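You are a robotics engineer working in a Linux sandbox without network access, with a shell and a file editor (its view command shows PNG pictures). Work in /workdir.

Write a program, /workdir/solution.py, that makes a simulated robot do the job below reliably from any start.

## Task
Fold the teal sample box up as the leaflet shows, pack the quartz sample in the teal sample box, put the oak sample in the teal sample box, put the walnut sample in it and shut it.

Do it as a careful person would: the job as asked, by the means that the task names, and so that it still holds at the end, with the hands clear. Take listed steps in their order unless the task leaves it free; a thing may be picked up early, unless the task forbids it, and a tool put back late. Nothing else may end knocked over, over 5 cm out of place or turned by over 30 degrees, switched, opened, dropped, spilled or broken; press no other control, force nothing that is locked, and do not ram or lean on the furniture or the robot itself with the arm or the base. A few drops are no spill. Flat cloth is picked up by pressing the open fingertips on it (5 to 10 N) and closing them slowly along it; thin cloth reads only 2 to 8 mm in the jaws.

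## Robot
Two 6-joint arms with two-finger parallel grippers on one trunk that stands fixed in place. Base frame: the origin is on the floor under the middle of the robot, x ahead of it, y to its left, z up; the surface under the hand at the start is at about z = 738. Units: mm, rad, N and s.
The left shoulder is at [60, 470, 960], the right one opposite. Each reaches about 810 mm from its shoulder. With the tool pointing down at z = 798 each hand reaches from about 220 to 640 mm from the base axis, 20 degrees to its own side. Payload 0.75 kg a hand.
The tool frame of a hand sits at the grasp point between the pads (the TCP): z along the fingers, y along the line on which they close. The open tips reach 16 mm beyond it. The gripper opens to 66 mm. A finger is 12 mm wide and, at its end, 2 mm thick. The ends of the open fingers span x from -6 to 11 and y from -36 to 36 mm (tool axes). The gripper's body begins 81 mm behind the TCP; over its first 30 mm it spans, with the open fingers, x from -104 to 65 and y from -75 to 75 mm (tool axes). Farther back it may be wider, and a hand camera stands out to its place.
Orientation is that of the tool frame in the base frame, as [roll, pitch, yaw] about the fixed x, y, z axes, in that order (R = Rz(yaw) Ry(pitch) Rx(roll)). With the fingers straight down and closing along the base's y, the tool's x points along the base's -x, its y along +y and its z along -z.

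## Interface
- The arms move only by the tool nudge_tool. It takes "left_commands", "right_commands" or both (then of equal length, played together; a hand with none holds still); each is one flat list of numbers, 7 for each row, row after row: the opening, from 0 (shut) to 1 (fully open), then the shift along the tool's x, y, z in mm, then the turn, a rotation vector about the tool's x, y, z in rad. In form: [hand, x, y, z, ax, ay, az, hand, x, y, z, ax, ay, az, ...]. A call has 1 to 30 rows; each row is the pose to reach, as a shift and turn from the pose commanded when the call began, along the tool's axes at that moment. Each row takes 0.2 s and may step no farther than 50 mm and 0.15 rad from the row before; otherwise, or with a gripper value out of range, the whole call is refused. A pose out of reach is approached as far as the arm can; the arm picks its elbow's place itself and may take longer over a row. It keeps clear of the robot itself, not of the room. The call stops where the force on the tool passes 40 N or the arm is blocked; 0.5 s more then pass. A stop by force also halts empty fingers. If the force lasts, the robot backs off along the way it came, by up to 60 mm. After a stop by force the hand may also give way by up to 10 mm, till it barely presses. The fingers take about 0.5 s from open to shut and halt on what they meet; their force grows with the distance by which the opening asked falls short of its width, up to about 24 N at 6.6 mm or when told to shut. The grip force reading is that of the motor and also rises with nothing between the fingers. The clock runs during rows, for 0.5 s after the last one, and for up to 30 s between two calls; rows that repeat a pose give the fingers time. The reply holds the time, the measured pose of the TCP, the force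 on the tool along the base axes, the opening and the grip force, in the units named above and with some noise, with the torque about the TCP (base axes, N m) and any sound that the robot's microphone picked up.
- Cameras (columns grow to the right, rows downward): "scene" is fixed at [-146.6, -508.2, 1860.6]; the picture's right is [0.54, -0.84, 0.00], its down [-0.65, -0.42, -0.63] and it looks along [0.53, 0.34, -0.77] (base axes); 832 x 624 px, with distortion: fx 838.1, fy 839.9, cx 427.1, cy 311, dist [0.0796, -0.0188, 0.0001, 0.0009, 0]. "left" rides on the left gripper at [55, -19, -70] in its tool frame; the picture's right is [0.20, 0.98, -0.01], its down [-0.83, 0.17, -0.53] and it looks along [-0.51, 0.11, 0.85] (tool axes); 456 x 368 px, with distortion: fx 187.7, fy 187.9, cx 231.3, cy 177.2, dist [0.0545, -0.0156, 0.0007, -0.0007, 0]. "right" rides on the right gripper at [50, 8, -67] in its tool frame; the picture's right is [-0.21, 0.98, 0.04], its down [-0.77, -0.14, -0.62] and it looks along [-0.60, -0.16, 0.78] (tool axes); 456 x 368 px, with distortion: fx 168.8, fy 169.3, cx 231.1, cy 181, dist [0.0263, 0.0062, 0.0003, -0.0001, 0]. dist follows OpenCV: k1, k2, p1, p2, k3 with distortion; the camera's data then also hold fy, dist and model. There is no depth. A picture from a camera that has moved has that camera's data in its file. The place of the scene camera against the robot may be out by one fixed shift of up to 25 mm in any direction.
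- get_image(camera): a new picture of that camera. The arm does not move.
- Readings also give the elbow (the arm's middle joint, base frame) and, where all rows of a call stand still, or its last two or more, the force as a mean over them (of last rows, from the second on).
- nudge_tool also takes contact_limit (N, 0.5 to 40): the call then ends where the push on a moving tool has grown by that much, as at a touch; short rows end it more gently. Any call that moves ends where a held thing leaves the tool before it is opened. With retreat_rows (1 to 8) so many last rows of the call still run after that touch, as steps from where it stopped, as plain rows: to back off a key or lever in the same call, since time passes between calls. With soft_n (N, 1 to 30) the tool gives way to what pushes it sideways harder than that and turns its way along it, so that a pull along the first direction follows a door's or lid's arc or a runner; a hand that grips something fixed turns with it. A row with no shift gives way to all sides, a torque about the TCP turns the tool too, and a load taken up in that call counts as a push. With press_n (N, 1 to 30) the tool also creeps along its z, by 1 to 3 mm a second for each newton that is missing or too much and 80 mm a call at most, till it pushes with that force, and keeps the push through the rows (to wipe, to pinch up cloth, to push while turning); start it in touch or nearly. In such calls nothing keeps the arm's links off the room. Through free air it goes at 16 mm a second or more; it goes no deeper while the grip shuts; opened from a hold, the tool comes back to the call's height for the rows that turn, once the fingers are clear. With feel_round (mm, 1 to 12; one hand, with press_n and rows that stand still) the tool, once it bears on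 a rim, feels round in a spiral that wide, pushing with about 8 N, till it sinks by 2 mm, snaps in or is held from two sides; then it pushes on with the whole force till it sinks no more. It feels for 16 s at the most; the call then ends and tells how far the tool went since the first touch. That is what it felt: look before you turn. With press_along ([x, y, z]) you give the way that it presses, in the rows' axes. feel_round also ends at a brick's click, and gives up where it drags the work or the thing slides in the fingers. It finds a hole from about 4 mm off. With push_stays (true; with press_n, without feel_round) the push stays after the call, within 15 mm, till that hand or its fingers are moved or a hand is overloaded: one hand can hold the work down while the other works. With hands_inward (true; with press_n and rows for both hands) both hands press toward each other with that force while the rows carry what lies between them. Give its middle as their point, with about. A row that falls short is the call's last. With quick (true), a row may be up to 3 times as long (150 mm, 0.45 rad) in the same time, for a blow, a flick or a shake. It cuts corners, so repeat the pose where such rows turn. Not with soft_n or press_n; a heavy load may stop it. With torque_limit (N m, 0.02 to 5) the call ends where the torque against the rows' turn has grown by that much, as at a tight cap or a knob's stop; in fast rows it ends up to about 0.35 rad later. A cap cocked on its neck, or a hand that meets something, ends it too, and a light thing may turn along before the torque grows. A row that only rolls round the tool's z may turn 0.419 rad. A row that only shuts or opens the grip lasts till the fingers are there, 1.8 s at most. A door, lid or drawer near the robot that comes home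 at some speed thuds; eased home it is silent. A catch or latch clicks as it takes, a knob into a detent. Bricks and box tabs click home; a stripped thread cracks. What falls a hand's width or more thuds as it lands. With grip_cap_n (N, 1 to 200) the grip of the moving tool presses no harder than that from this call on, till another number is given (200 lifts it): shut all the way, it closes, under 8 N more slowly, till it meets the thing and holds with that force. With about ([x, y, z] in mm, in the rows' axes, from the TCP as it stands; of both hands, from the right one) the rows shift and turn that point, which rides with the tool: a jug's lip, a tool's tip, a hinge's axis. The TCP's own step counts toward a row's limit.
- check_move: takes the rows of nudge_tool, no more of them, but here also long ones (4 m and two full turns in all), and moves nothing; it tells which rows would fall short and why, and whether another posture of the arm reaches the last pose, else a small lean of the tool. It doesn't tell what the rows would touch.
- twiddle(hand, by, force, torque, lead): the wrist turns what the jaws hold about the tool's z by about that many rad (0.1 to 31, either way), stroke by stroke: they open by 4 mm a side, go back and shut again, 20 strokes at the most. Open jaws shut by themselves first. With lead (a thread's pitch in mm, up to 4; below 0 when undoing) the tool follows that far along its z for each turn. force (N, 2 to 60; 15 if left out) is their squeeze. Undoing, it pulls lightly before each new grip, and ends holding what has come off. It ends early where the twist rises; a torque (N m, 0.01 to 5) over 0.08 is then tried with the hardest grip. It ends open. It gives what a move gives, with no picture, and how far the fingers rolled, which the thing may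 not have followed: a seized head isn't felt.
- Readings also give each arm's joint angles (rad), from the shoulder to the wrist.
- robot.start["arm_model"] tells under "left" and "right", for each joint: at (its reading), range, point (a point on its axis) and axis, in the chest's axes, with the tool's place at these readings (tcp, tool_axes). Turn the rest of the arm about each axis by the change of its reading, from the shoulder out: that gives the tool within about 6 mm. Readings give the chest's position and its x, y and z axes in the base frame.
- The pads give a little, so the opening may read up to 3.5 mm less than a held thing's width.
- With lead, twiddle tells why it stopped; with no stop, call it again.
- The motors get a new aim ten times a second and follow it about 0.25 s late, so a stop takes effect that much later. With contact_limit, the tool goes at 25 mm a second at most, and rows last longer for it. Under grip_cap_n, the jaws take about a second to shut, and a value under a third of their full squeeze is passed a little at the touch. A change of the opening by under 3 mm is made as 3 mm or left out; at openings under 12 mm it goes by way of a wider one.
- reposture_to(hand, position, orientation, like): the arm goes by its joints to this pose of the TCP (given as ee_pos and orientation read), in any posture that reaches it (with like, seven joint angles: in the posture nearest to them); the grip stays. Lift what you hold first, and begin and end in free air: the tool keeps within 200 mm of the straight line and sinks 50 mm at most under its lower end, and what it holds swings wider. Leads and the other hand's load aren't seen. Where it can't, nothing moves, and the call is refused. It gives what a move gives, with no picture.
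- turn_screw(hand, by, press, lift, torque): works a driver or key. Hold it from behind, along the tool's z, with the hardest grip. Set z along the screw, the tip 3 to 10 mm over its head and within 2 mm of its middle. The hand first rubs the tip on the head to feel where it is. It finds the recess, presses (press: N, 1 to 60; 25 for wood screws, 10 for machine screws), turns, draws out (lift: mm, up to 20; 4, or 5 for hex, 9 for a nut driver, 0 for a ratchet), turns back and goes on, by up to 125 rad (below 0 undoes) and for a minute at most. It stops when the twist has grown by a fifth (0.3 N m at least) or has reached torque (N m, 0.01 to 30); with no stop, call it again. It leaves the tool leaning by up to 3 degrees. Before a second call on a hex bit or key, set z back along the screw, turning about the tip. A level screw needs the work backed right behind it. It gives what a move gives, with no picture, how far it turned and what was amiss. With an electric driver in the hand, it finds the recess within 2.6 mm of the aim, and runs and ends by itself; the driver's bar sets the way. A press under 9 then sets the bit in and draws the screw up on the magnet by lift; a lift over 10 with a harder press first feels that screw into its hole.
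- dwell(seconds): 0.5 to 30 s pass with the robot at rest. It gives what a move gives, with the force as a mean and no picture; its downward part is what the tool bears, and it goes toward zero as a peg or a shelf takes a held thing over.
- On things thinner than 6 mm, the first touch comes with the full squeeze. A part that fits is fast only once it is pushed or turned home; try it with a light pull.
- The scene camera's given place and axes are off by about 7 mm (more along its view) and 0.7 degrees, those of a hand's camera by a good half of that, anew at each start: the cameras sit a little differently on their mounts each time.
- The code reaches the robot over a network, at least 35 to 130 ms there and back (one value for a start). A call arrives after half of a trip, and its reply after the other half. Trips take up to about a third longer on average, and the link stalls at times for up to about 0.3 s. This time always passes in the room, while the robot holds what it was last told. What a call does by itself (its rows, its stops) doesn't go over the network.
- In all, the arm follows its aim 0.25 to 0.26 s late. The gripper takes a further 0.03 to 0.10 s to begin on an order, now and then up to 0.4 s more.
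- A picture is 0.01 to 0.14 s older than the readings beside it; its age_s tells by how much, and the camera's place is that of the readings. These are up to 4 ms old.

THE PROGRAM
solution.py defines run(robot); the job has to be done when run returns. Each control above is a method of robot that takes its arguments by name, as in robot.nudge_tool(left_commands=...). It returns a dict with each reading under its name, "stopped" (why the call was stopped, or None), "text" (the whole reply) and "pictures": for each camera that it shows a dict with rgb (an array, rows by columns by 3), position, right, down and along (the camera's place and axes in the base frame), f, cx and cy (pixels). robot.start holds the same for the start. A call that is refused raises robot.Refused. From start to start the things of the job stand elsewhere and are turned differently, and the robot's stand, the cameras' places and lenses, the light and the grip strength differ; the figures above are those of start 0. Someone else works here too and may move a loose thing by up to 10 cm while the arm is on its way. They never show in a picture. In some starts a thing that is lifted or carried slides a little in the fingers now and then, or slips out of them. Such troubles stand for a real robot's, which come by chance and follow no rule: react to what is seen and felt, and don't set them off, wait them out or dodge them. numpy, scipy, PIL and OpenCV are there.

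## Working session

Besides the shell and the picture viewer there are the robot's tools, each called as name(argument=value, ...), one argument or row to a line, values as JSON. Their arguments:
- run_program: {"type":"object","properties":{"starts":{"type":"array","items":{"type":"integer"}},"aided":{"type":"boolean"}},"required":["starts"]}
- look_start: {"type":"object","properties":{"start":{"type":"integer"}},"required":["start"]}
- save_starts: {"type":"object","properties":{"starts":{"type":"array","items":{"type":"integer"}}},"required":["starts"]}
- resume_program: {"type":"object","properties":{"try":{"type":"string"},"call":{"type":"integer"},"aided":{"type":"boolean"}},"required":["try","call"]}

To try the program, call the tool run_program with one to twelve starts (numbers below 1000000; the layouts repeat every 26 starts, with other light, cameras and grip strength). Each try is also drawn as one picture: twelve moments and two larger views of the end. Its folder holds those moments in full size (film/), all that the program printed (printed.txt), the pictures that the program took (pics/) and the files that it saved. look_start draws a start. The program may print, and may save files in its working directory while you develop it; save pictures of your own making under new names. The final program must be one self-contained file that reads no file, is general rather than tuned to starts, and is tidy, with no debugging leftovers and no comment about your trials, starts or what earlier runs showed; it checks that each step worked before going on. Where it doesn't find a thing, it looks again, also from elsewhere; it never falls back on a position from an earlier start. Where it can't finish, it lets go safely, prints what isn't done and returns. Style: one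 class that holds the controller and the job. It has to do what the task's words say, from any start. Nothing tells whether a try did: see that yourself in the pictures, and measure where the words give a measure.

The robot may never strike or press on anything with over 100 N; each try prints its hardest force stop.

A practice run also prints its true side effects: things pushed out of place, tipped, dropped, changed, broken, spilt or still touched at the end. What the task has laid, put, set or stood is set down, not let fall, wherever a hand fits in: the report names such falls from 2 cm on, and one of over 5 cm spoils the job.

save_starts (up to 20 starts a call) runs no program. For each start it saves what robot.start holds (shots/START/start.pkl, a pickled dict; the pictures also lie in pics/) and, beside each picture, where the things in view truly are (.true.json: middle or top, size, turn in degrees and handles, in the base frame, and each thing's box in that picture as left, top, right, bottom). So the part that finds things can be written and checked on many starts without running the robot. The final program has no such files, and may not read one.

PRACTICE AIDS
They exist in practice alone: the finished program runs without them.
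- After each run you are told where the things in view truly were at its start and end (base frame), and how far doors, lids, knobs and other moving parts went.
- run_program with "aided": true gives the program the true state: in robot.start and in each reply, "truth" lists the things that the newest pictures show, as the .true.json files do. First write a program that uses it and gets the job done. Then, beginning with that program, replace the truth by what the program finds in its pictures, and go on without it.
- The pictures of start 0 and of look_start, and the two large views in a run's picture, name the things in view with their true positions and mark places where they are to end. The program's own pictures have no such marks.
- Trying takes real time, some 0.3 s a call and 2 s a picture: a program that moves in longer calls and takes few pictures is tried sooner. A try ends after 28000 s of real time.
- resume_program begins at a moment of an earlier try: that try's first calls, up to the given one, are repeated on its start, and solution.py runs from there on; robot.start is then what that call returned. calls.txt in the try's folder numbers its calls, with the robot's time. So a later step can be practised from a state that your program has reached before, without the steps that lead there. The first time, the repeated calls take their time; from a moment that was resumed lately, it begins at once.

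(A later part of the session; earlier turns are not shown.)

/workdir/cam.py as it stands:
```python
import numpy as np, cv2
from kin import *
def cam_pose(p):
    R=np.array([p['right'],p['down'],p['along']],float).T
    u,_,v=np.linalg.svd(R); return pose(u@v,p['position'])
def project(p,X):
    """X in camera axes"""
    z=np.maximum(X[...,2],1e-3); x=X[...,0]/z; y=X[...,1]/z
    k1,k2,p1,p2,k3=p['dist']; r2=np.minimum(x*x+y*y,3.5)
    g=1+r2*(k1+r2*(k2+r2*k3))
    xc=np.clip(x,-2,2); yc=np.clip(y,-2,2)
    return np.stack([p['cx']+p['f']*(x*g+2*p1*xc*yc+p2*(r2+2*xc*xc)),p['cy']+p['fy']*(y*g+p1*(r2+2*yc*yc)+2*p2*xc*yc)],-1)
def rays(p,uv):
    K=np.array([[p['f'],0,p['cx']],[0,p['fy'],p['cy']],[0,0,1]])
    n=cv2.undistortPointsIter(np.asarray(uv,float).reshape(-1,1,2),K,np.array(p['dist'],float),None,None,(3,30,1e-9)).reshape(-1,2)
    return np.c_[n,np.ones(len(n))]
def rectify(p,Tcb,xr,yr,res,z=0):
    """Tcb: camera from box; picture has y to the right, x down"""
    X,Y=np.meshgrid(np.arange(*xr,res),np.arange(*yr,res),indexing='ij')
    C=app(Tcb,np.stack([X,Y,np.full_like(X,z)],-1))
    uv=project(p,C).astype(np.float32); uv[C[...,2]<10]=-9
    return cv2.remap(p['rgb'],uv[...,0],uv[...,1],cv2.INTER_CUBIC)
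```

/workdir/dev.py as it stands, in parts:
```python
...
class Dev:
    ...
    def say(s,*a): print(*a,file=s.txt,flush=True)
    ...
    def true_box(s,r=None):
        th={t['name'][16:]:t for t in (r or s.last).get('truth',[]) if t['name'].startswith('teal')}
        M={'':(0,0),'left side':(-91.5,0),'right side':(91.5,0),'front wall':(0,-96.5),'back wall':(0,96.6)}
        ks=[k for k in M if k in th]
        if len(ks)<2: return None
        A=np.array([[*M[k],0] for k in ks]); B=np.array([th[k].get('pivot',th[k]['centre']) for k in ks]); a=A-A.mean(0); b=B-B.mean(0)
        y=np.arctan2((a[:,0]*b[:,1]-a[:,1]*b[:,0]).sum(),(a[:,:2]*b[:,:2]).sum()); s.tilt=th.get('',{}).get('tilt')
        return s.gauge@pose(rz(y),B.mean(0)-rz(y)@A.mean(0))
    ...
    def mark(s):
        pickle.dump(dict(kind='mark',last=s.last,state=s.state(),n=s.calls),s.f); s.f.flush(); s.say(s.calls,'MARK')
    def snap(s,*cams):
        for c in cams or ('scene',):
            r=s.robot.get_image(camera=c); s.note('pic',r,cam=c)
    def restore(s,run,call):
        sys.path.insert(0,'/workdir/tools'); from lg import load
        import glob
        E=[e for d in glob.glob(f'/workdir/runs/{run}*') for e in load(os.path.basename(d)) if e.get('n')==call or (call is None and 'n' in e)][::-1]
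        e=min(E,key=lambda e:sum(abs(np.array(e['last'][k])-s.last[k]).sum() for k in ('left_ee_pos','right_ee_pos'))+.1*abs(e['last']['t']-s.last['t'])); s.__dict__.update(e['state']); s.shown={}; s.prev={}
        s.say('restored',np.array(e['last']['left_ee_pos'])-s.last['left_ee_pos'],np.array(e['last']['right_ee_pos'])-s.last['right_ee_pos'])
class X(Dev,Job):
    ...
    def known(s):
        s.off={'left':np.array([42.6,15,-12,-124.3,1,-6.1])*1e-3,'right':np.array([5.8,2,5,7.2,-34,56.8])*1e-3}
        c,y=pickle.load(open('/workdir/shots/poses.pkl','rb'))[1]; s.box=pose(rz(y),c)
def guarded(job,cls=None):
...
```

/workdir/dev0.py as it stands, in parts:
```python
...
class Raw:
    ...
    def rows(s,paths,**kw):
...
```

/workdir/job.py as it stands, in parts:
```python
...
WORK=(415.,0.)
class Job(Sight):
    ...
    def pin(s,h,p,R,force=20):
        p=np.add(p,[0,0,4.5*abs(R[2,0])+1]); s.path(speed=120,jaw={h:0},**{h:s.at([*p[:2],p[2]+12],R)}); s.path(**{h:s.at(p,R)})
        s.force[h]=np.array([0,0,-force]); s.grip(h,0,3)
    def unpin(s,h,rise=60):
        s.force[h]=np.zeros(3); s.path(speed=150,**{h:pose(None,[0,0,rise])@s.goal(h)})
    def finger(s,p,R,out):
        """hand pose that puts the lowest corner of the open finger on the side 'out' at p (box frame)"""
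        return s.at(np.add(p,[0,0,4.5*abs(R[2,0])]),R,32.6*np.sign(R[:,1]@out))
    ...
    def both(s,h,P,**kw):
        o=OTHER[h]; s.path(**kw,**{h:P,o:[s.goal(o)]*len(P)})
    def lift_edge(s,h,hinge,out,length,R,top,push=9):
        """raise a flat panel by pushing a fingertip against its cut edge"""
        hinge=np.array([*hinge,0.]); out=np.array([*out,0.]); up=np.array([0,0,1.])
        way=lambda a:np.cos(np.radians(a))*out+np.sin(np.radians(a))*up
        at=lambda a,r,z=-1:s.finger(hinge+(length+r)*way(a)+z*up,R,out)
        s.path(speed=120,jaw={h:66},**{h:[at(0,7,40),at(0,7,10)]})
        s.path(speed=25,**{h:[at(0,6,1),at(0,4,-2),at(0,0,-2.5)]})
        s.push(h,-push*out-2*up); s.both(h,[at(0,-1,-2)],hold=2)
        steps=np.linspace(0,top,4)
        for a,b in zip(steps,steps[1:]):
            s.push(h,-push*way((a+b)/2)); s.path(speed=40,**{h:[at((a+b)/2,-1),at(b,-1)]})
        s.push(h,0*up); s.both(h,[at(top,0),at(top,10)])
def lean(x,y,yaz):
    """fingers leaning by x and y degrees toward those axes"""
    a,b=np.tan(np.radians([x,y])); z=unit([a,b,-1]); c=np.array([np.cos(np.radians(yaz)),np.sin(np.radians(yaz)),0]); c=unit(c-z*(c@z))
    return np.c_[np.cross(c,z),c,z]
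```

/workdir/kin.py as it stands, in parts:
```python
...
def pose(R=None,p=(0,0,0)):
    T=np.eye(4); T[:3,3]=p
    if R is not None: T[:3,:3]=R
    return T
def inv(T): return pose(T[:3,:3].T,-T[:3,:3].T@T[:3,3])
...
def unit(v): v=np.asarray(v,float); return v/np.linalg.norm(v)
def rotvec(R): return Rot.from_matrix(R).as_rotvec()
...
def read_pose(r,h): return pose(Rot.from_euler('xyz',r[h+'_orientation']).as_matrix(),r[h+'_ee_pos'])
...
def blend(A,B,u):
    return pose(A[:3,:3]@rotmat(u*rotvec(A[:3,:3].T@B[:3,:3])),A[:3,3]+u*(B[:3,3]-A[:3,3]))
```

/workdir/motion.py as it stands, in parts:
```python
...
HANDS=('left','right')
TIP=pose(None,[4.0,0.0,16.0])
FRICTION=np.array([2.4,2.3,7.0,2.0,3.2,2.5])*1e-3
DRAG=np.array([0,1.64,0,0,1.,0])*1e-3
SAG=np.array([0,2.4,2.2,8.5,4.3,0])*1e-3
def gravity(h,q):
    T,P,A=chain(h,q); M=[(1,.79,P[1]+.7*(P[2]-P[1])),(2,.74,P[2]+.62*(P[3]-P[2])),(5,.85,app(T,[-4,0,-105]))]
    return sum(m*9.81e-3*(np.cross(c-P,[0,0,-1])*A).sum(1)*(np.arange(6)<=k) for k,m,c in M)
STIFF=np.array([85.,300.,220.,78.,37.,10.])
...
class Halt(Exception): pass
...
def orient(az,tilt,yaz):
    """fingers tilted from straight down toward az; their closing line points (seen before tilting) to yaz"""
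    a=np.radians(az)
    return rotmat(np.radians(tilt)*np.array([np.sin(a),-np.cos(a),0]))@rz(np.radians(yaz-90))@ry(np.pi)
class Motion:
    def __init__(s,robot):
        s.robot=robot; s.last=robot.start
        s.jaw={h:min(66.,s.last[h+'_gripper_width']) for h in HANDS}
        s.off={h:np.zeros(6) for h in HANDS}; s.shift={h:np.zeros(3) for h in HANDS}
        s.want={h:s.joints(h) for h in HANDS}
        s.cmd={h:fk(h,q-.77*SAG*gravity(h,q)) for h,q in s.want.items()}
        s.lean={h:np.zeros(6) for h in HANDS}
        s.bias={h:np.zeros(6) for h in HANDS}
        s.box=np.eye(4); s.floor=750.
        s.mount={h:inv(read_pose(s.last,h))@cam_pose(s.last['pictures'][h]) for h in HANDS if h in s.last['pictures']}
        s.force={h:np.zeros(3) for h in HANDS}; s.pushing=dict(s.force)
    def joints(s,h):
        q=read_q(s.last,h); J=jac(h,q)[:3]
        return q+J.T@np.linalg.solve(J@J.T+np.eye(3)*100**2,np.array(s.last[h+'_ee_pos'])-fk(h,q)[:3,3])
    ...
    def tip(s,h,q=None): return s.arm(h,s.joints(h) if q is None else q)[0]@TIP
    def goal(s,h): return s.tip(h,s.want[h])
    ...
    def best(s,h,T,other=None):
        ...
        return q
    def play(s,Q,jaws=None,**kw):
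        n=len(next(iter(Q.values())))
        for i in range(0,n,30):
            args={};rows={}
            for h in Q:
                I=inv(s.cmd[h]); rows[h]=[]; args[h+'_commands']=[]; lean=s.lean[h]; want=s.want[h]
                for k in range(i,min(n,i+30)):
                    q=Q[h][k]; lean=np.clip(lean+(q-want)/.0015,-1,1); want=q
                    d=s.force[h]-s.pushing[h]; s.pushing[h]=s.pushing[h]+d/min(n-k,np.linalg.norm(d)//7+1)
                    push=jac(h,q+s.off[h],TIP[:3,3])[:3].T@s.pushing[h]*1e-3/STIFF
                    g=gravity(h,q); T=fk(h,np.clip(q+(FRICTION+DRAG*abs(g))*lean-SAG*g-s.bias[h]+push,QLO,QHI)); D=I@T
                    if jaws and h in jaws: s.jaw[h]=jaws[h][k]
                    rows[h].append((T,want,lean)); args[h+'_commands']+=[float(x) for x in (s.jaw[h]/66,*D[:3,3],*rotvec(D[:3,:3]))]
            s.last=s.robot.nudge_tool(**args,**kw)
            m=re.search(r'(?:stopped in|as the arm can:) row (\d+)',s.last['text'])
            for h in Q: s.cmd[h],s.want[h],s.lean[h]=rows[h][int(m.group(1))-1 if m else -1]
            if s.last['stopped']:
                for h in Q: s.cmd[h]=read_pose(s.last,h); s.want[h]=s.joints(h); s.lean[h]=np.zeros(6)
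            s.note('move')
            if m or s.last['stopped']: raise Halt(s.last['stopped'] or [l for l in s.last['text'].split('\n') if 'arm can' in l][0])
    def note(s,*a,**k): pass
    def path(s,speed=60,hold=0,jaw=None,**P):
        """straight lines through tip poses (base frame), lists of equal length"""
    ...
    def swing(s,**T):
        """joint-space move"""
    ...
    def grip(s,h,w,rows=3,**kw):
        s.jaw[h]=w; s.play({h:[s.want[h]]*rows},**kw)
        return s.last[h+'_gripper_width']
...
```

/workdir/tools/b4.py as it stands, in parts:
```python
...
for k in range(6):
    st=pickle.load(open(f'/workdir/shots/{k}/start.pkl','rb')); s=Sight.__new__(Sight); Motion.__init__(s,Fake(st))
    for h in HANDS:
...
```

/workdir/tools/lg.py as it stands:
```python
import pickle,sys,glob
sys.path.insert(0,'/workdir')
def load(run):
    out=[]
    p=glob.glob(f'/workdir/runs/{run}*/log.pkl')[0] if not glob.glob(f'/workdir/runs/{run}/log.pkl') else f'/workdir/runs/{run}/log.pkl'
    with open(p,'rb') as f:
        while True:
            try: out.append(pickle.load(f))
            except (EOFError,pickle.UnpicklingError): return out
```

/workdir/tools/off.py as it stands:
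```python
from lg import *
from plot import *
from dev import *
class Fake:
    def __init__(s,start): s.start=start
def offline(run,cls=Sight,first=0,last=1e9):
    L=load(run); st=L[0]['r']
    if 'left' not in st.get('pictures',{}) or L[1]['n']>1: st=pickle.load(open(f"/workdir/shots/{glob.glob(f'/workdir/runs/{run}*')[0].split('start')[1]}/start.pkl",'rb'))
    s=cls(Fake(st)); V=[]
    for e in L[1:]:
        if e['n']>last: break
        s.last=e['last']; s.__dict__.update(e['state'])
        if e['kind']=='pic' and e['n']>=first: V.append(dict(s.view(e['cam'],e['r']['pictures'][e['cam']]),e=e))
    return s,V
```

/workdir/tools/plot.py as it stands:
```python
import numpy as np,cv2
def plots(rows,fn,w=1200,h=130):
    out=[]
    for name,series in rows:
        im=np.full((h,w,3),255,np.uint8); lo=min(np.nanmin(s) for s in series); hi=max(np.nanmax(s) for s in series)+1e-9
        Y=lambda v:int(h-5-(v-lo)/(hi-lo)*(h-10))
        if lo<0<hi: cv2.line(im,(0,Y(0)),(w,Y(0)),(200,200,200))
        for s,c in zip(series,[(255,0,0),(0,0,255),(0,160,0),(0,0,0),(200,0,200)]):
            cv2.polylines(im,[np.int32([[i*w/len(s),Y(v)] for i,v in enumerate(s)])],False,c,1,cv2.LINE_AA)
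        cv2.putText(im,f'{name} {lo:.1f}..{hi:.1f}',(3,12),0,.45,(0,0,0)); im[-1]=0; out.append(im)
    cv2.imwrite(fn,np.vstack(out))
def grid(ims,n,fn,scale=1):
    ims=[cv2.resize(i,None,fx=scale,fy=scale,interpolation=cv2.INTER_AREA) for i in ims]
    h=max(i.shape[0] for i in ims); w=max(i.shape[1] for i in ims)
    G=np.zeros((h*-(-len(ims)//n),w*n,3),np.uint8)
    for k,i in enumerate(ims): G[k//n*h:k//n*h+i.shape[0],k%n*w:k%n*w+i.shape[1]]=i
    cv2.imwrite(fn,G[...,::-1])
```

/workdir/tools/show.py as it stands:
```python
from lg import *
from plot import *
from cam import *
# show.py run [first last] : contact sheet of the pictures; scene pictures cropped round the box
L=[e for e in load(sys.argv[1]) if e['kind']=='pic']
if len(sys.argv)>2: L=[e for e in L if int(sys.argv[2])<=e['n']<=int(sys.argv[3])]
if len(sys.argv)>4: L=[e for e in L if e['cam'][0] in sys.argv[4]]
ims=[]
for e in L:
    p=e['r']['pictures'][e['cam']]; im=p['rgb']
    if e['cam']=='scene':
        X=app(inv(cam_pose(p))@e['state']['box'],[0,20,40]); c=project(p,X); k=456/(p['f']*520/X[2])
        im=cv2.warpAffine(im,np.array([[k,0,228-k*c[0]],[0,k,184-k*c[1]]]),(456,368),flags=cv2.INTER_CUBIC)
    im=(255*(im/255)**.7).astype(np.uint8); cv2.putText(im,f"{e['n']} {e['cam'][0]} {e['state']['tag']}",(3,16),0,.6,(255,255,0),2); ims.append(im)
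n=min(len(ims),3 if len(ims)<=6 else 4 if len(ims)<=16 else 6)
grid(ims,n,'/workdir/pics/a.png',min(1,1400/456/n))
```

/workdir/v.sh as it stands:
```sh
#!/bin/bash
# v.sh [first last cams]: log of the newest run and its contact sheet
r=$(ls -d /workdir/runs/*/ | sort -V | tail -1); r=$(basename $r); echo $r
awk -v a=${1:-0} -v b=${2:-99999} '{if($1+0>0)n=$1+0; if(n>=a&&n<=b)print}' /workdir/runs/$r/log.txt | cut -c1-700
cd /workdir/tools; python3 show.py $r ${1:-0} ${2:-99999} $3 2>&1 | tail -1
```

```bash
cd /workdir && python3 - <<'E'
import re
t=open('motion.py').read()
a=t.index("    def play("); b=t.index("    def note(")
t=t[:a]+'''    def play(s,Q,jaws=None,**kw):
        n=len(next(iter(Q.values()))); rows=[{h:(s.cmd[h],s.want[h],s.lean[h],s.jaw[h],s.pushing[h]) for h in Q}]
        for k in range(n):
            old=rows[-1]; new={}
            for h in Q:
                _,want,lean,jaw,F=old[h]; q=Q[h][k]; lean=np.clip(lean+(q-want)/.0015,-1,1)
                d=s.force[h]-F; F=F+d/min(n-k,np.linalg.norm(d)//5+1); g=gravity(h,q)
                push=jac(h,q+s.off[h],TIP[:3,3]+[0,s.finger_y[h],0])[:3].T@F*1e-3/STIFF
                new[h]=fk(h,np.clip(q+(FRICTION+DRAG*abs(g))*lean-SAG*g-s.bias[h]+push,QLO,QHI)),q,lean,jaws[h][k] if jaws and h in jaws else jaw,F
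            parts=max(int(max(np.linalg.norm(D[:3,3])/48,np.linalg.norm(rotvec(D[:3,:3]))/.14))+1 for h in Q for D in [inv(old[h][0])@new[h][0]])
            rows+=[{h:(blend(old[h][0],new[h][0],(i+1)/parts),*new[h][1:]) for h in Q} for i in range(parts)]
        for i in range(1,len(rows),30):
            call=rows[i:i+30]
            s.last=s.robot.nudge_tool(**{h+'_commands':[float(x) for r in call for D in [inv(s.cmd[h])@r[h][0]] for x in (r[h][3]/66,*D[:3,3],*rotvec(D[:3,:3]))] for h in Q},**kw)
            m=re.search(r'(?:stopped in|as the arm can:) row (\\d+)',s.last['text'])
            for h in Q: s.cmd[h],s.want[h],s.lean[h],s.jaw[h],s.pushing[h]=call[int(m.group(1))-1 if m else -1][h]
            if s.last['stopped']:
                for h in Q: s.cmd[h]=read_pose(s.last,h); s.want[h]=s.joints(h); s.lean[h]=np.zeros(6); s.pushing[h]=s.force[h]=np.zeros(3)
            s.note('move')
            if m or s.last['stopped']: raise Halt(s.last['stopped'] or [l for l in s.last['text'].split('\\n') if 'arm can' in l][0])
'''+t[b:]
t=t.replace("s.pushing=dict(s.force)","s.pushing=dict(s.force); s.finger_y={h:0. for h in HANDS}")
open('motion.py','w').write(t)
t=open('job.py').read()
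t=t.replace("def lean(x,y,yaz):",'''    def bear(s,h,n,most=34,gain=1.):
        """raise the push along n (base frame) by what the tip's lag asks; gives that lag"""
        J=jac(h,s.want[h]+s.off[h],TIP[:3,3]+[0,s.finger_y[h],0])[:3]; p=[0,s.finger_y[h],0]
        lag=(app(s.goal(h),p)-app(s.tip(h),p))@n
        s.force[h]=n*np.clip(np.linalg.norm(s.force[h])+gain*lag/((n@J)**2/STIFF*1e-3).sum(),0,most)
        return lag
def lean(x,y,yaz):''')
t+='''def facing(z,edge):
    """fingers along z, their inner faces along the direction edge"""
    z=unit(z); c=unit(np.cross(z,edge)); return np.c_[np.cross(c,z),c,z]
'''
open('job.py','w').write(t)
E
cat > tools/r1.py <<'E'
from off import *
s,V=offline('029_start0',Job,first=999,last=86)
for h,k,y,z,e in (('right',1,-75,(-.3,.75,-.59),1),('right',1,-75,(-.3,.75,-.59),-1),('right',-1,-75,(.4,.6,-.65),1),('right',-1,-75,(.4,.6,-.65),-1),('right',1,-75,(0,.6,-.8),1),('right',-1,-75,(0,.5,-.85),1),
   ('left',1,280,(-.5,-.3,-.8),-1),('left',-1,280,(.35,-.65,-.67),-1),('left',-1,280,(.35,-.5,-.7),-1),('left',-1,280,(.35,.5,-.7),1)):
    R=facing(z,[0,e,0]); s.jaw[h]=66
    T=s.finger([k*(132 if h=='right' else 118),y,3],R,[k,0,0])
    try:
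        q=s.best(h,T); print(h,k,e,R[:,0].round(2),(q*57.3).round(0),np.degrees(np.linalg.norm(rotvec(s.tip(h,q)[:3,:3].T@T[:3,:3]))).round(1))
    except Halt as x: print(x)
E
cd tools; python3 r1.py
```

```text
right 1 1 [0.3 0.7 0.7] [ 23.  67.  50.  62.  68. 103.] 2.8
right 1 -1 [-0.3 -0.7 -0.7] [ 24.  67.  49.  62.  68. -76.] 3.3
right -1 1 [-0.3  0.8  0.5] [ 56.  31. 128.   3. -29. 136.] 1.0
right -1 -1 [ 0.3 -0.8 -0.5] [ 56.  31. 127.  -1. -27. -40.] 2.6
right 1 1 [0.  0.8 0.6] [29. 55. 68. 50. 44. 90.] 0.0
right -1 1 [0.  0.9 0.5] [ 47.  34. 111.  67.  21.  81.] 0.0
left 1 -1 [ 0.2 -0.9  0.3] [ 12.  62.  50.  23.  94. 103.] 0.0
left -1 -1 [-0.3 -0.8  0.6] [ 11.  27. 151. -53. -48. 144.] 0.0
left -1 -1 [-0.2 -0.8  0.5] [ 18.  22. 151. -42. -38. 144.] 0.0
left -1 1 [-0.2  0.8  0.5] [ 58.  33. 118. -46.  56.  10.] 0.0
```

```bash
cd /workdir && cat > solution.py <<'E'
import sys; sys.path.insert(0,'/workdir')
from dev import *
@guarded
def run(s):
    s.restore('029',86); at=s.at
    RR=orient(62,35,150); s.jaw['right']=0; Y=np.array([0,1,0]); up=lambda z:pose(None,[0,0,z])
    s.swing(right=at([-20,118,60],RR),left=at([0,350,70],lean(0,-20,90)))
    s.pin('right',[-20,118,1.5],RR,15)
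    s.lift_edge('left',(0,147.7),(0,1),225.3,lean(0,-20,90),48,8,18); s.snap('scene')
    s.path(speed=120,left=pose(None,[0,20,60])@s.goal('left'))
    s.unpin('right',150)
    RL=lean(10,-20,90)
    for k,z0,z1 in ((1,(-.3,.75,-.59),(0,.6,-.8)),(-1,(.4,.6,-.65),(0,.5,-.85))):
        out=np.array([k,0,0.]); U=np.array([0,0,1.]); c=np.array([k*91.5,-72,0]); m=14
        def f(a,extra=0):
            u=np.clip(a/70,0,1); R=facing((1-u)*unit(z0)+u*unit(z1),Y); t=np.radians(a); e=np.cos(t)*out+np.sin(t)*U; n=np.cos(t)*U-np.sin(t)*out
            d=-R[:,2]*[1,0,1]; d=unit(unit(d)+.07*out); 
            if d@n<0: d=e
            p=c+51*e-1.5*n-m*d+extra*e
            if p[2]<1: p=p+d*(1-p[2])/d[2]
            return s.finger(p,R,out),s.box[:3,:3]@n
        s.jaw['right']=66; s.jaw['left']=0
        s.swing(left=at([0,290,130],RL),right=up(130)@f(0,25)[0])
        s.path(speed=120,right=up(12)@f(0,25)[0])
        s.path(speed=100,left=at([0,290,55],RL)); s.path(speed=50,left=at([0,295,3],RL)); s.snap('scene','right')
        s.path(right=[f(20,15)[0],f(20)[0]])
        s.path(speed=50,left=at([0,290,55],RL)); s.path(speed=150,left=[at([0,290,130],RL),at([0,60,130],lean(20,-20,90)),at([0,60,30],lean(20,-20,90))]); s.snap('scene','right')
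        s.pin('left',[0,60,1.5],lean(20,-20,90),20); s.snap('scene','right')
        s.finger_y['right']=32.6*np.sign((inv(s.box)@f(0)[0])[:3,1]@out); a0=20
        for a in (45,70,90,110,130,145,155,162,162,162):
            s.path(right=[f(x)[0] for x in np.linspace(a0,a,4)[1:]]); a0=a
            lag=s.bear('right',f(a)[1]); s.say('   ',a,'lag',round(lag,1),s.force['right'])
        s.snap('scene','right'); s.force['right']=np.zeros(3)
        s.path(right=[f(x)[0] for x in (140,120,100,80,60)]); s.path(speed=120,right=up(70)@s.goal('right')); s.finger_y['right']=0
        s.unpin('left',130); s.snap('scene'); s.box=s.true_box()
    s.mark()
E
python3 - <<'E'
t=open('/workdir/job.py').read()
t=t.replace("top,push=9):","top,push=9,rest=None):").replace("        s.push(h,0*up); s.both(h,[at(top,0),at(top,10)])","        if rest is not None: s.push(h,-push*way(rest+10)); s.path(**{h:[at((top+rest)/2,-1),at(rest,-1)]}); top=rest\n        s.push(h,0*up); s.both(h,[at(top,0),at(top,10)])")
open('/workdir/job.py','w').write(t)
E
```

```text
(no output)
```

resume_program(
  try="029_start0",
  call=86,
  aided=true,
)

```text
start 0: the program ran to its end; ended at 228 s after 80 calls; force stops 0; side effects: none; picture: runs/030_start0/film.png
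truly, at the start (base frame, mm): teal sample box middle [460.0, -36.0, 739.0], turned 7.0 degrees; quartz sample middle [502.0, -336.0, 748.0], turned 19.0 degrees; teal sample box inside top [460.0, -34.0, 741.0], turned 7.0 degrees; oak sample middle [687.0, -310.0, 748.0], turned -41.0 degrees; walnut sample middle [656.0, -417.0, 748.0], turned -167.0 degrees; teal sample box left back ear middle [330.0, 72.0, 739.0], turned to 0.0 degrees (shut 90.0, open 0.0); teal sample box back wall middle [446.0, 86.0, 739.0], turned to -0.0 degrees (shut 90.0, open 0.0); teal sample box left side middle [343.0, -49.0, 739.0], turned to 0.0 degrees (shut 90.0, open 0.0); teal sample box left lid wing middle [326.0, 193.0, 739.0], turned to 0.0 degrees (shut 90.0, open 0.0); teal sample box lid middle [433.0, 202.0, 739.0], turned to 0.0 degrees (shut 90.0, open 0.0); teal sample box right back ear middle [562.0, 99.0, 739.0], turned to 0.0 degrees (shut 90.0, open 0.0); teal sample box inner wall middle [480.0, -214.0, 739.0], turned to 0.0 degrees (shut 90.0, open 0.0); teal sample box left front ear middle [357.0, -171.0, 739.0], turned to -0.0 degrees (shut 90.0, open 0.0); teal sample box wall top middle [477.0, -186.0, 739.0], turned to -0.0 degrees (shut 90.0, open 0.0); teal sample box right side middle [576.0, -22.0, 739.0], turned to 0.0 degrees (shut 90.0, open 0.0); teal sample box front wall middle [474.0, -157.0, 739.0], turned to -0.0 degrees (shut 90.0, open 0.0)
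truly, at the end (base frame, mm): teal sample box middle [403.0, 16.0, 739.0], turned -1.0 degrees; quartz sample middle [502.0, -336.0, 748.0], turned 19.0 degrees; teal sample box inside top [403.0, 18.0, 741.0], turned -1.0 degrees; oak sample middle [687.0, -310.0, 748.0], turned -41.0 degrees; walnut sample middle [656.0, -417.0, 748.0], turned -167.0 degrees; teal sample box left front ear middle [285.0, -105.0, 739.0], turned to 0.2 degrees (shut 90.0, open 0.0); teal sample box front wall middle [402.0, -106.0, 739.0], turned to 0.1 degrees (shut 90.0, open 0.0); teal sample box wall top middle [401.0, -135.0, 739.0], turned to 0.2 degrees (shut 90.0, open 0.0); teal sample box left side middle [286.0, 17.0, 739.0], turned to 0.0 degrees (shut 90.0, open 0.0); teal sample box inner wall middle [401.0, -163.0, 740.0], turned to 0.0 degrees (shut 90.0, open 0.0); teal sample box back wall middle [404.0, 138.0, 739.0], turned to -0.0 degrees (shut 90.0, open 0.0); teal sample box right side middle [520.0, 15.0, 739.0], turned to 0.1 degrees (shut 90.0, open 0.0); teal sample box right back ear middle [521.0, 137.0, 739.0], turned to 0.0 degrees (shut 90.0, open 0.0); teal sample box left back ear middle [287.0, 139.0, 739.0], turned to 0.0 degrees (shut 90.0, open 0.0); teal sample box right front ear middle [519.0, -108.0, 740.0], turned to 0.2 degrees (shut 90.0, open 0.0); teal sample box lid middle [406.0, 255.0, 752.0], turned to 7.9 degrees (shut 90.0, open 0.0)
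truly, parts that move: teal sample box left back ear turns from 90 (shut) to 0 (open) degrees: 0 at the start, 0 to 0 on the way, 0 at the end; teal sample box back wall turns from 90 (shut) to 0 (open) degrees: -0 at the start, -3.5 to -0 on the way, -0 at the end; teal sample box left side turns from 90 (shut) to 0 (open) degrees: 0 at the start, 0 to 0 on the way, 0 at the end; teal sample box left lid wing turns from 90 (shut) to 0 (open) degrees: 0 at the start, 0 to 0.1 on the way, 0.1 at the end; teal sample box lid turns from 90 (shut) to 0 (open) degrees: 0 at the start, 0 to 46.2 on the way, 7.9 at the end; teal sample box right back ear turns from 90 (shut) to 0 (open) degrees: 0 at the start, 0 to 0 on the way, 0 at the end; teal sample box inner wall turns from 90 (shut) to 0 (open) degrees: 0 at the start, 0 to 0 on the way, 0 at the end; teal sample box left front ear turns from 90 (shut) to 0 (open) degrees: -0 at the start, -0 to 0.2 on the way, 0.2 at the end
```

```bash
cd /workdir && ./v.sh
```

```text
030_start0
restored [ 0.1  0.  -0.1] [-0.1 -0.1  0.2]
87  L(-1 351 68.7|-1 1 -1|w66 F4) R(-20 119 59.4|0 1 -1|w0 F12)
88  R(-20 120 17.1|-0 2 0|w0 F8)
89  R(-20 120 6.8|-0 2 2|w0 F13)
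90  R(-22 118 6.0|-2 0 1|w0 F17) by=-2
91  L(-2 351 21.2|-2 2 0|w66 F3) bx=-1
92  L(-1 348 10.8|-1 5 2|w66 F15)
93  L(-3 340 11.1|-3 -1 2|w66 F7)
94  L(-3 332 71.2|-3 -1 -1|w66 F7) flap=3 lid=15
95  L(-2 307 128.0|-2 -0 -1|w66 F6) lid=30
96  L(-1 268 176.0|-1 1 -1|w66 F8) lid=46 by=-3
97  L(-6 319 78.2|-6 -11 -1|w66 F3) flap=1 lid=14
98  L(-1 341 83.6|-1 0 1|w66 F9)
100  L(-1 361 140.6|-1 0 -2|w66 F5)
101  R(-21 120 153.9|-1 2 -1|w0 F5) bx=-5 by=-10
102  L(1 306 131.3|-1 1 -1|w0 F8) R(112 -28 130.9|1 -2 -1|w66 F16)
103  L(-1 290 129.0|-1 0 -1|w0 F6) R(140 -72 144.8|0 0 -4|w66 F7)
104  R(134 -75 17.3|-6 -3 -13|w65 F13)
105  L(-0 291 54.9|-0 1 -0|w0 F4)
106  L(-3 296 2.8|-3 1 -0|w0 F10) lid=4 bw=-4 bz=6
109  R(107 -74 17.3|3 -2 1|w66 F17)
110  L(-1 290 55.2|-1 0 0|w0 F8) lid=8 bx=-7 bz=2
111  L(-3 61 30.8|-3 1 1|w0 F3)
114  L(-4 61 16.0|-4 1 -0|w0 F3)
115  L(-4 62 3.3|-4 2 -1|w0 F8) bw=-0 bz=0
116  L(-5 63 2.2|-5 3 -2|w0 F21)
119  R(93 -70 30.2|-1 2 1|w66 F14)
    45 lag -1.3 [-0.  0.  0.]
120  R(76 -72 37.5|-1 0 1|w66 F12)
    70 lag -1.0 [-0.  0.  0.]
121  R(61 -72 39.9|1 0 0|w66 F12)
    90 lag 0.6 [-0.2  0.   0. ]
122  R(47 -72 38.4|-1 -0 0|w66 F12)
    110 lag -0.5 [-0.  0. -0.]
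123  R(34 -72 31.6|-2 0 -0|w66 F11)
    130 lag -1.7 [-0.  0. -0.]
124  R(30 -71 26.7|1 1 2|w66 F6)
    145 lag 1.7 [-0.3  0.  -0.5]
125  R(25 -71 19.4|-1 1 -0|w66 F4)
    155 lag -0.7 [-0.1  0.  -0.3]
126  R(23 -72 15.5|-1 0 -0|w66 F3)
    162 lag -0.3 [-0.1  0.  -0.2]
127  R(23 -73 14.3|-1 -1 -1|w66 F3)
    162 lag -1.6 [-0.  0. -0.]
128 
    162 lag -1.5 [-0.  0. -0.]
131  R(86 -74 34.0|2 -2 -0|w66 F10)
132  R(87 -73 106.5|3 -1 2|w66 F5)
133  L(-1 60 130.2|-1 0 -4|w0 F5) lid=10 bx=-15 by=-0
135  L(-1 290 128.4|-1 -0 -2|w0 F8) R(-143 -71 152.0|-2 1 2|w66 F8) bx=-0
136  R(-141 -73 34.7|0 -1 2|w66 F6)
137  L(-0 291 54.2|-0 1 -1|w0 F3)
138  L(-2 295 2.6|-2 -0 -0|w0 F7) lid=3 bw=-3 bz=3
141  R(-103 -71 19.7|1 1 1|w66 F2)
142  L(-2 290 51.7|-2 0 -3|w0 F6) lid=6 bz=1
143  L(-0 60 28.4|-0 0 -2|w0 F3)
146  L(-1 60 15.5|-1 0 -1|w0 F3)
147  L(-2 60 3.2|-2 -0 -1|w0 F4) bw=-0 bz=0
148  L(-4 61 2.0|-4 1 -2|w0 F22) by=1
151  R(-93 -72 30.0|0 -0 0|w66 F1)
    45 lag -0.4 [ 0. -0.  0.]
152  R(-77 -73 35.4|0 -1 -0|w66 F7)
    70 lag -0.1 [ 0. -0.  0.]
153  R(-61 -73 39.8|-1 -1 0|w66 F7)
    90 lag 0.5 [ 0.2 -0.   0. ]
154  R(-48 -73 37.1|-0 -1 -0|w66 F7)
    110 lag 0.2 [ 0.2 -0.  -0.1]
155  R(-36 -71 31.6|0 1 -0|w66 F8)
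    130 lag -0.3 [ 0.1 -0.  -0. ]
156  R(-29 -72 23.7|0 -0 -1|w66 F7)
    145 lag -0.9 [ 0. -0. -0.]
157  R(-26 -72 18.5|0 0 -1|w66 F7)
    155 lag -0.7 [ 0. -0. -0.]
158  L(-4 62 1.9|-4 2 -2|w0 F24) R(-24 -72 14.8|-0 0 -0|w66 F7)
    162 lag -0.3 [ 0. -0. -0.]
159 
    162 lag -0.3 [ 0. -0. -0.]
160 
    162 lag -0.3 [ 0. -0. -0.]
163  R(-84 -73 34.1|-0 -1 -0|w66 F8) bx=-1
164  R(-84 -73 103.1|0 -1 -1|w66 F6)
165  L(-2 58 136.5|-2 -2 2|w0 F5) lid=8 bx=-7 by=9
166 MARK
```

```bash
cd /workdir && ls runs | tr '\n' ' '; grep -h -E " (Ls|Rs)=" runs/02[4-7]*/log.txt | head -60; head -30 runs/024*/log.txt
```

```text
003_start0 004_start0 004_start1 005_start1 006_start1 007_start1 008_start1 009_start1 010_start1 011_start1 012_start1 013_start1 014_start1 015_start1 016_start1 017_start1 018_start1 019_start1 020_start1 021_start1 022_start1 022_start19 022_start4 023_start0 023_start1 023_start19 024_start0 025_start0 026_start0 027_start0 028_start0 029_start0 030_start0 85  L(-109 49 12.8|2 1 -5|w66 F9) Ls=5
86  L(-109 50 16.9|1 2 -5|w66 F11) Ls=9
87  L(-87 58 25.9|21 10 -0|w66 F6) Ls=-0
69  L(110 67 2.7|-4 2 -2|w52 F19) R(1 -74 4.9|1 1 0|w0 F21) Rs=3 bx=-3 byaw=1
70  L(109 68 4.6|-4 3 -2|w52 F19) Rs=7
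71  L(103 70 8.1|-8 5 -3|w48 F17) Rs=0 bx=-5
65  L(106 68 3.0|-5 3 -1|w62 F18) R(1 -73 4.9|0 1 0|w0 F19) Rs=4 bx=-2
66  L(105 69 5.2|-6 4 -2|w61 F18) Rs=9
67  L(104 70 7.7|-7 5 -1|w61 F19) Rs=14 byaw=1
68  L(103 70 9.5|-7 5 -2|w60 F19) Rs=18 bx=-3
69  L(101 71 13.1|-7 6 -2|w58 F23) Rs=27
70  L(96 71 15.4|-9 6 -3|w54 F21) Rs=10
88  L(-112 65 3.8|-1 -0 -1|w66 F20) Ls=5
89  L(-108 64 5.4|3 -1 -1|w57 F20) Ls=1
restored [-0.2 -0.1  0. ] [-0.2  0.  -0.1]
57  L(121 69 87.1|1 -1 -3|w66 F13) R(1 -22 56.8|1 -2 -3|w0 F2)
58  R(0 -21 8.0|0 -1 -5|w0 F7)
59  R(3 -17 7.0|3 3 6|w0 F15) bx=2 by=3
60 
61  L(116 46 12.2|-3 -4 -3|w66 F3)
66  L(110 50 8.2|-1 0 2|w66 F17)
67  L(73 26 12.7|-38 -24 6|w66 F5) R(5 -17 6.5|5 3 5|w0 F26)
68  L(74 29 13.2|-36 -21 2|w66 F6) bx=3
69  L(72 31 12.9|-38 -19 -3|w66 F15)
70  L(72 32 13.0|-38 -18 -7|w66 F16)
71  L(71 34 13.1|-38 -16 -11|w66 F17)
72  L(67 37 19.6|-38 -13 -13|w66 F17)
73  L(66 40 26.5|-34 -10 -14|w66 F16)
74  L(65 42 32.2|-28 -7 -14|w66 F16)
75  L(106 54 59.7|3 4 3|w66 F4)
78  L(106 53 109.4|4 3 2|w66 F5)
79  L(-119 50 26.5|0 2 10|w66 F6)
82  L(-109 49 7.6|2 1 0|w66 F4)
83  L(-108 48 8.5|3 0 0|w66 F9) R(3 -19 6.0|3 1 4|w0 F24) by=2
84  L(-109 50 9.1|2 1 -4|w66 F9)
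85  L(-109 49 12.8|2 1 -5|w66 F9) Ls=5
86  L(-109 50 16.9|1 2 -5|w66 F11) Ls=9
87  L(-87 58 25.9|21 10 -0|w66 F6) Ls=-0
88  L(-86 60 31.8|19 12 -2|w66 F6)
89  L(-84 61 36.0|16 13 -6|w66 F6)
90  L(-81 62 39.9|13 14 -8|w66 F6)
91  L(-101 48 57.8|2 -0 -1|w66 F9)
94  L(-101 47 109.2|2 -1 0|w66 F6)
```

View /workdir/pics/a.png

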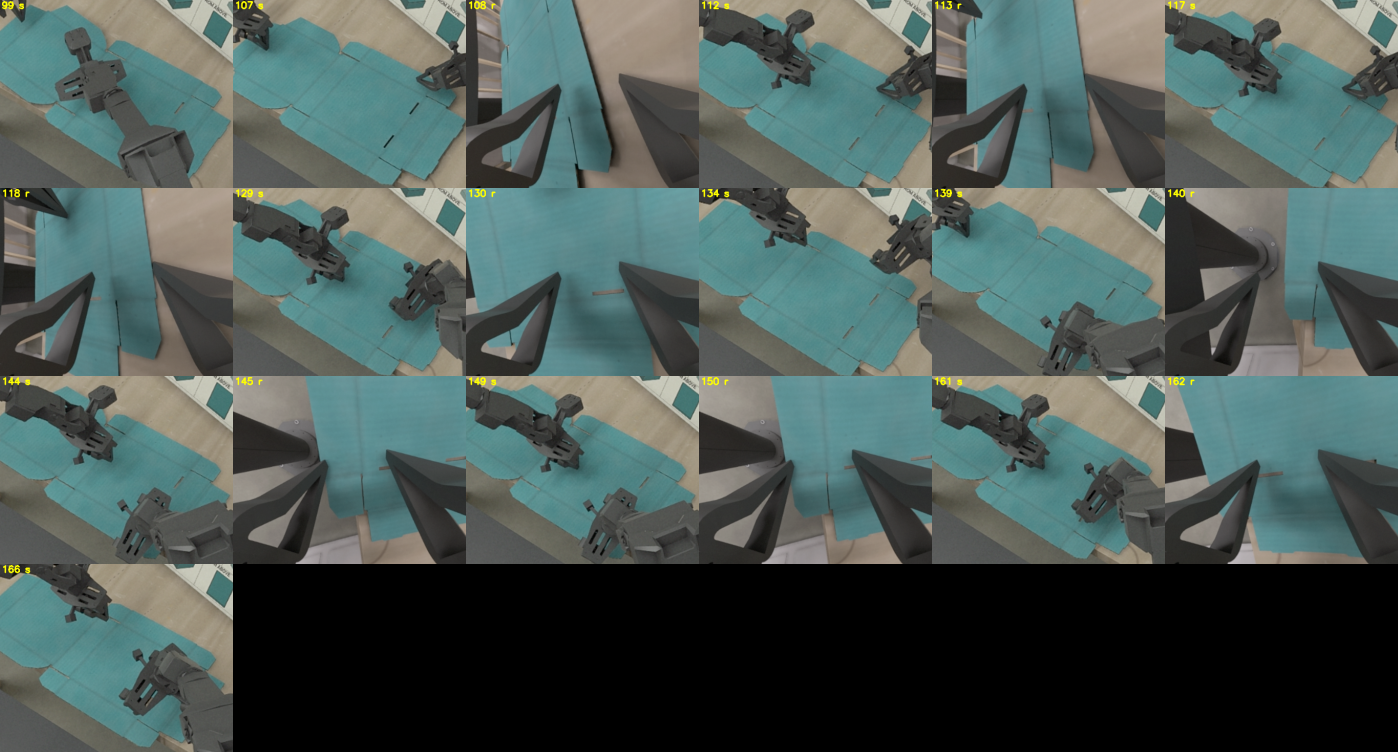

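```bash
cd /workdir
python3 - <<'E'
t=open('/workdir/job.py').read()
t=t.replace("s.force[h]=np.zeros(3); s.path(speed=150,**{h:pose(None,[0,0,rise])@s.goal(h)})","G=s.goal(h); s.force[h]=np.zeros(3); s.grip(h,0,5); s.path(speed=150,**{h:[pose(None,[0,0,z])@G for z in (3,7,12,rise)]})")
open('/workdir/job.py','w').write(t)
E
cat > solution.py <<'E'
import sys; sys.path.insert(0,'/workdir')
from dev import *
@guarded
def run(s):
    s.restore('029',86); at=s.at
    Y=np.array([0,1,0]); up=lambda z:pose(None,[0,0,z])
    RL=lean(20,-20,90)
    for k,z0,z1 in ((-1,(.4,.6,-.65),(0,.5,-.85)),):
        out=np.array([k,0,0.]); U=np.array([0,0,1.]); c=np.array([k*91.5,-72,0]); m=14
        def f(a,extra=0):
            u=np.clip(a/70,0,1); R=facing((1-u)*unit(z0)+u*unit(z1),Y); t=np.radians(a); e=np.cos(t)*out+np.sin(t)*U; n=np.cos(t)*U-np.sin(t)*out
            d=-R[:,2]*[1,0,1]; d=unit(unit(d)+.07*out); 
            if d@n<0: d=e
            p=c+51*e-1.5*n-m*d+extra*e
            return s.finger(p,R,out),s.box[:3,:3]@n
        s.jaw['right']=66; s.jaw['left']=0
        s.swing(left=at([0,60,60],RL),right=up(130)@f(0,20)[0])
        s.pin('left',[0,60,1.5],RL,20)
        s.path(speed=120,right=f(0,20)[0]); s.path(right=f(0)[0]); s.snap('scene','right')
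        s.finger_y['right']=32.6*np.sign((inv(s.box)@f(0)[0])[:3,1]@out); a0=0
        for a in (10,20,45,70,90,110,130,145,155,162,162,162):
            s.path(right=[f(x)[0] for x in np.linspace(a0,a,4)[1:]]); a0=a
            lag=s.bear('right',f(a)[1]); s.say('   ',a,'lag',round(lag,1),s.force['right'],np.array(s.last['right_ft_force']))
        s.snap('scene','right'); s.force['right']=np.zeros(3)
        s.path(right=[f(x)[0] for x in (140,120,100,80,60)]); s.path(speed=120,right=up(70)@s.goal('right')); s.finger_y['right']=0
        s.snap('scene','right'); s.mark()
        R=facing(z1,Y)
        g=lambda a,r=40:s.finger(c+r*(np.cos(np.radians(a))*out+np.sin(np.radians(a))*U),R,-out)
        s.path(speed=120,right=[g(110,80),g(110)])
        for a in (75,60,45,25,5):
            s.path(right=[g(x) for x in np.linspace(110,a,6)]); s.path(right=[g(x) for x in np.linspace(a,110,6)])
        s.path(speed=120,right=up(70)@s.goal('right'))
        s.unpin('left',130); s.snap('scene')
E
```

```text
(no output)
```

resume_program(
  try="029_start0",
  call=86,
  aided=true,
)

```text
start 0: the program ran to its end; ended at 182 s after 41 calls; force stops 0; side effects: none; picture: runs/031_start0/film.png
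truly, at the start (base frame, mm): teal sample box middle [460.0, -36.0, 739.0], turned 7.0 degrees; quartz sample middle [502.0, -336.0, 748.0], turned 19.0 degrees; teal sample box inside top [460.0, -34.0, 741.0], turned 7.0 degrees; oak sample middle [687.0, -310.0, 748.0], turned -41.0 degrees; walnut sample middle [656.0, -417.0, 748.0], turned -167.0 degrees; teal sample box left back ear middle [330.0, 72.0, 739.0], turned to 0.0 degrees (shut 90.0, open 0.0); teal sample box back wall middle [446.0, 86.0, 739.0], turned to -0.0 degrees (shut 90.0, open 0.0); teal sample box left side middle [343.0, -49.0, 739.0], turned to 0.0 degrees (shut 90.0, open 0.0); teal sample box left lid wing middle [326.0, 193.0, 739.0], turned to 0.0 degrees (shut 90.0, open 0.0); teal sample box lid middle [433.0, 202.0, 739.0], turned to 0.0 degrees (shut 90.0, open 0.0); teal sample box right back ear middle [562.0, 99.0, 739.0], turned to 0.0 degrees (shut 90.0, open 0.0); teal sample box inner wall middle [480.0, -214.0, 739.0], turned to 0.0 degrees (shut 90.0, open 0.0); teal sample box left front ear middle [357.0, -171.0, 739.0], turned to -0.0 degrees (shut 90.0, open 0.0); teal sample box wall top middle [477.0, -186.0, 739.0], turned to -0.0 degrees (shut 90.0, open 0.0); teal sample box right side middle [576.0, -22.0, 739.0], turned to 0.0 degrees (shut 90.0, open 0.0); teal sample box front wall middle [474.0, -157.0, 739.0], turned to -0.0 degrees (shut 90.0, open 0.0)
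truly, at the end (base frame, mm): teal sample box middle [418.0, 5.0, 739.0], turned -4.0 degrees; quartz sample middle [502.0, -336.0, 748.0], turned 19.0 degrees; teal sample box inside top [419.0, 7.0, 741.0], turned -4.0 degrees; oak sample middle [687.0, -310.0, 748.0], turned -41.0 degrees; walnut sample middle [656.0, -417.0, 748.0], turned -167.0 degrees; teal sample box left front ear middle [301.0, -107.0, 761.0], turned to -27.5 degrees (shut 90.0, open 0.0); teal sample box left side middle [322.0, 12.0, 764.0], turned to 77.5 degrees (shut 90.0, open 0.0); teal sample box front wall middle [411.0, -117.0, 739.0], turned to 0.1 degrees (shut 90.0, open 0.0); teal sample box back wall middle [426.0, 127.0, 739.0], turned to -0.0 degrees (shut 90.0, open 0.0); teal sample box wall top middle [409.0, -145.0, 739.0], turned to 0.2 degrees (shut 90.0, open 0.0); teal sample box left back ear middle [319.0, 132.0, 762.0], turned to -21.5 degrees (shut 90.0, open 0.0); teal sample box inner wall middle [407.0, -174.0, 740.0], turned to -0.0 degrees (shut 90.0, open 0.0); teal sample box right back ear middle [543.0, 120.0, 739.0], turned to 0.0 degrees (shut 90.0, open 0.0); teal sample box right side middle [535.0, -2.0, 739.0], turned to 0.0 degrees (shut 90.0, open 0.0); teal sample box lid middle [434.0, 244.0, 739.0], turned to -0.0 degrees (shut 90.0, open 0.0); teal sample box right front ear middle [527.0, -124.0, 739.0], turned to 0.0 degrees (shut 90.0, open 0.0)
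truly, parts that move: teal sample box left back ear turns from 90 (shut) to 0 (open) degrees: 0 at the start, -63.4 to 0 on the way, -21.5 at the end; teal sample box back wall turns from 90 (shut) to 0 (open) degrees: -0 at the start, -0 to -0 on the way, -0 at the end; teal sample box left side turns from 90 (shut) to 0 (open) degrees: 0 at the start, 0 to 156.3 on the way, 77.5 at the end; teal sample box left lid wing turns from 90 (shut) to 0 (open) degrees: 0 at the start, 0 to 0.1 on the way, 0.1 at the end; teal sample box lid turns from 90 (shut) to 0 (open) degrees: 0 at the start, 0 to 0 on the way, -0 at the end; teal sample box right back ear turns from 90 (shut) to 0 (open) degrees: 0 at the start, 0 to 0 on the way, 0 at the end; teal sample box inner wall turns from 90 (shut) to 0 (open) degrees: 0 at the start, 0 to 0 on the way, -0 at the end; teal sample box left front ear turns from 90 (shut) to 0 (open) degrees: -0 at the start, -54.7 to -0 on the way, -27.5 at the end
```

```bash
cd /workdir && ./v.sh
```

```text
031_start0
restored [ 0.1  0.  -0.1] [-0.1 -0.1  0.2]
87  L(-2 61 59.5|-2 1 -1|w0 F5) R(-126 -72 136.8|1 0 0|w66 F8)
88  L(-2 62 12.8|-2 2 -3|w0 F8)
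89  L(-2 59 3.2|-2 -1 -1|w0 F2)
90  L(-3 61 2.1|-3 1 -2|w0 F22) bx=-1 by=1
91  R(-125 -71 7.8|2 1 1|w66 F5)
92  R(-109 -71 6.6|-3 1 0|w66 F3)
95  R(-109 -72 9.5|-3 0 -3|w66 F11) Ls=4
    10 lag 3.4 [ 0.3 -0.   1.8] [  2.1   4.8 -10. ]
96  R(-108 -72 12.3|-4 -0 -6|w66 F11) Ls=9
    20 lag 7.2 [ 1.8 -0.   4.9] [ -3.4  -2.3 -10.5]
97  L(-3 62 2.0|-3 2 -2|w0 F24) R(-101 -67 27.5|-8 5 -2|w66 F12) Ls=33 by=3
    45 lag 7.2 [ 5.8 -0.   5.8] [ -5.8  -1.9 -10.2]
98  R(-74 -66 42.6|3 6 7|w66 F9) Ls=72
    70 lag -4.8 [ 5.9 -0.   2.2] [-6.  -5.7 -2.9]
99  R(-59 -65 43.1|2 7 4|w66 F9) Ls=96
    90 lag -1.8 [ 5.6 -0.   0. ] [-8.8 -3.3  0.6]
100  R(-44 -66 39.9|3 6 2|w66 F12) Ls=114
    110 lag -2.7 [ 4.4 -0.  -1.6] [-10.6  -4.1   2.8]
101  R(-36 -66 35.9|-0 6 4|w66 F10) Ls=127
    130 lag 2.6 [ 4.5 -0.  -3.8] [-8.4 -1.5  5.3]
102  R(-30 -66 29.6|-0 6 5|w66 F18) Lfe=-10 Ls=140 Lbe=-10
    145 lag 3.8 [ 4.8 -0.  -6.8] [-11.8  -5.3  13. ]
103  R(-26 -65 25.2|-0 7 6|w66 F26) Lfe=-30 Ls=148 Lbe=-30
    155 lag 5.2 [  5.2  -0.  -11.2] [-13.8  -8.3  20.5]
104  R(-24 -65 20.9|0 7 6|w66 F31) Lfe=-55 Lbe=-61 Ls=156
    162 lag 5.0 [  5.1  -0.  -15.8] [-16.7  -9.8  24. ]
105 
    162 lag 4.8 [  6.4  -0.  -19.8] [-10.7  -5.7  25.6]
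106  Lbe=-63
    162 lag 4.3 [  7.6  -0.  -23.3] [-13.6  -8.7  32.6]
109  R(-84 -71 33.5|-0 1 -1|w66 F9) Lfe=-28 Ls=89 Lbe=-32
110  R(-81 -72 105.4|3 -0 1|w66 F6)
112 MARK
113  R(-111 -72 41.3|-1 0 1|w66 F4)
114  R(-129 -73 43.3|6 -1 2|w66 F10) Ls=81
115  R(-110 -71 40.3|1 1 0|w66 F8)
116  R(-129 -74 41.9|15 -2 5|w66 F14)
117  R(-110 -71 40.5|0 1 1|w66 F6)
118  R(-128 -73 38.2|24 -1 8|w66 F11)
119  R(-109 -71 40.5|2 1 1|w66 F7)
120  R(-129 -73 31.6|31 -1 12|w66 F12)
121  L(-6 62 1.9|-6 2 -2|w0 F25) R(-108 -70 39.8|2 2 -0|w66 F6) Lbe=-31 bx=-5
122  R(-131 -73 16.6|33 -1 11|w66 F13)
123  L(-9 60 1.9|-9 0 -2|w0 F27) R(-109 -70 40.2|1 2 0|w66 F6) Ls=73 Lbe=-15 bx=-11 by=0 byaw=-3
124  R(-107 -70 108.8|3 2 -1|w66 F7)
125  L(-5 58 3.0|-5 -2 -1|w0 F11) Ls=77 Lbe=-21 bx=-7 by=-2
126  L(-2 59 135.1|-2 -1 1|w0 F5)
```

```bash
cd /workdir
cat > tools/top2.py <<'E'
from lg import *
from plot import *
from cam import *
P=pickle.load(open('/workdir/shots/poses.pkl','rb')); ims=[]
for k in range(26):
    r=pickle.load(open(f'/workdir/shots/{k}/start.pkl','rb')); p=r['pictures']['scene']
    res=4; im=rectify(p,inv(cam_pose(p)),(150,850),(-500,600),res,P[k][0][2])
    im=(255*(im/255)**.7).astype(np.uint8); f=lambda x,y:(int((y+500)/res),int((x-150)/res))
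    for x in (600,700): cv2.line(im,f(x,-600),f(x,600),(255,0,0),1)
    cv2.rectangle(im,f(415-143,-207),f(415+143,373),(255,0,255),1)
    im=np.ascontiguousarray(im[::-1,::-1]); cv2.putText(im,str(k),(3,168),0,.6,(255,255,0),2); ims.append(im)
grid(ims,5,'/workdir/pics/a.png',1)
E
cd tools; python3 top2.py
```

```text
(no output)
```

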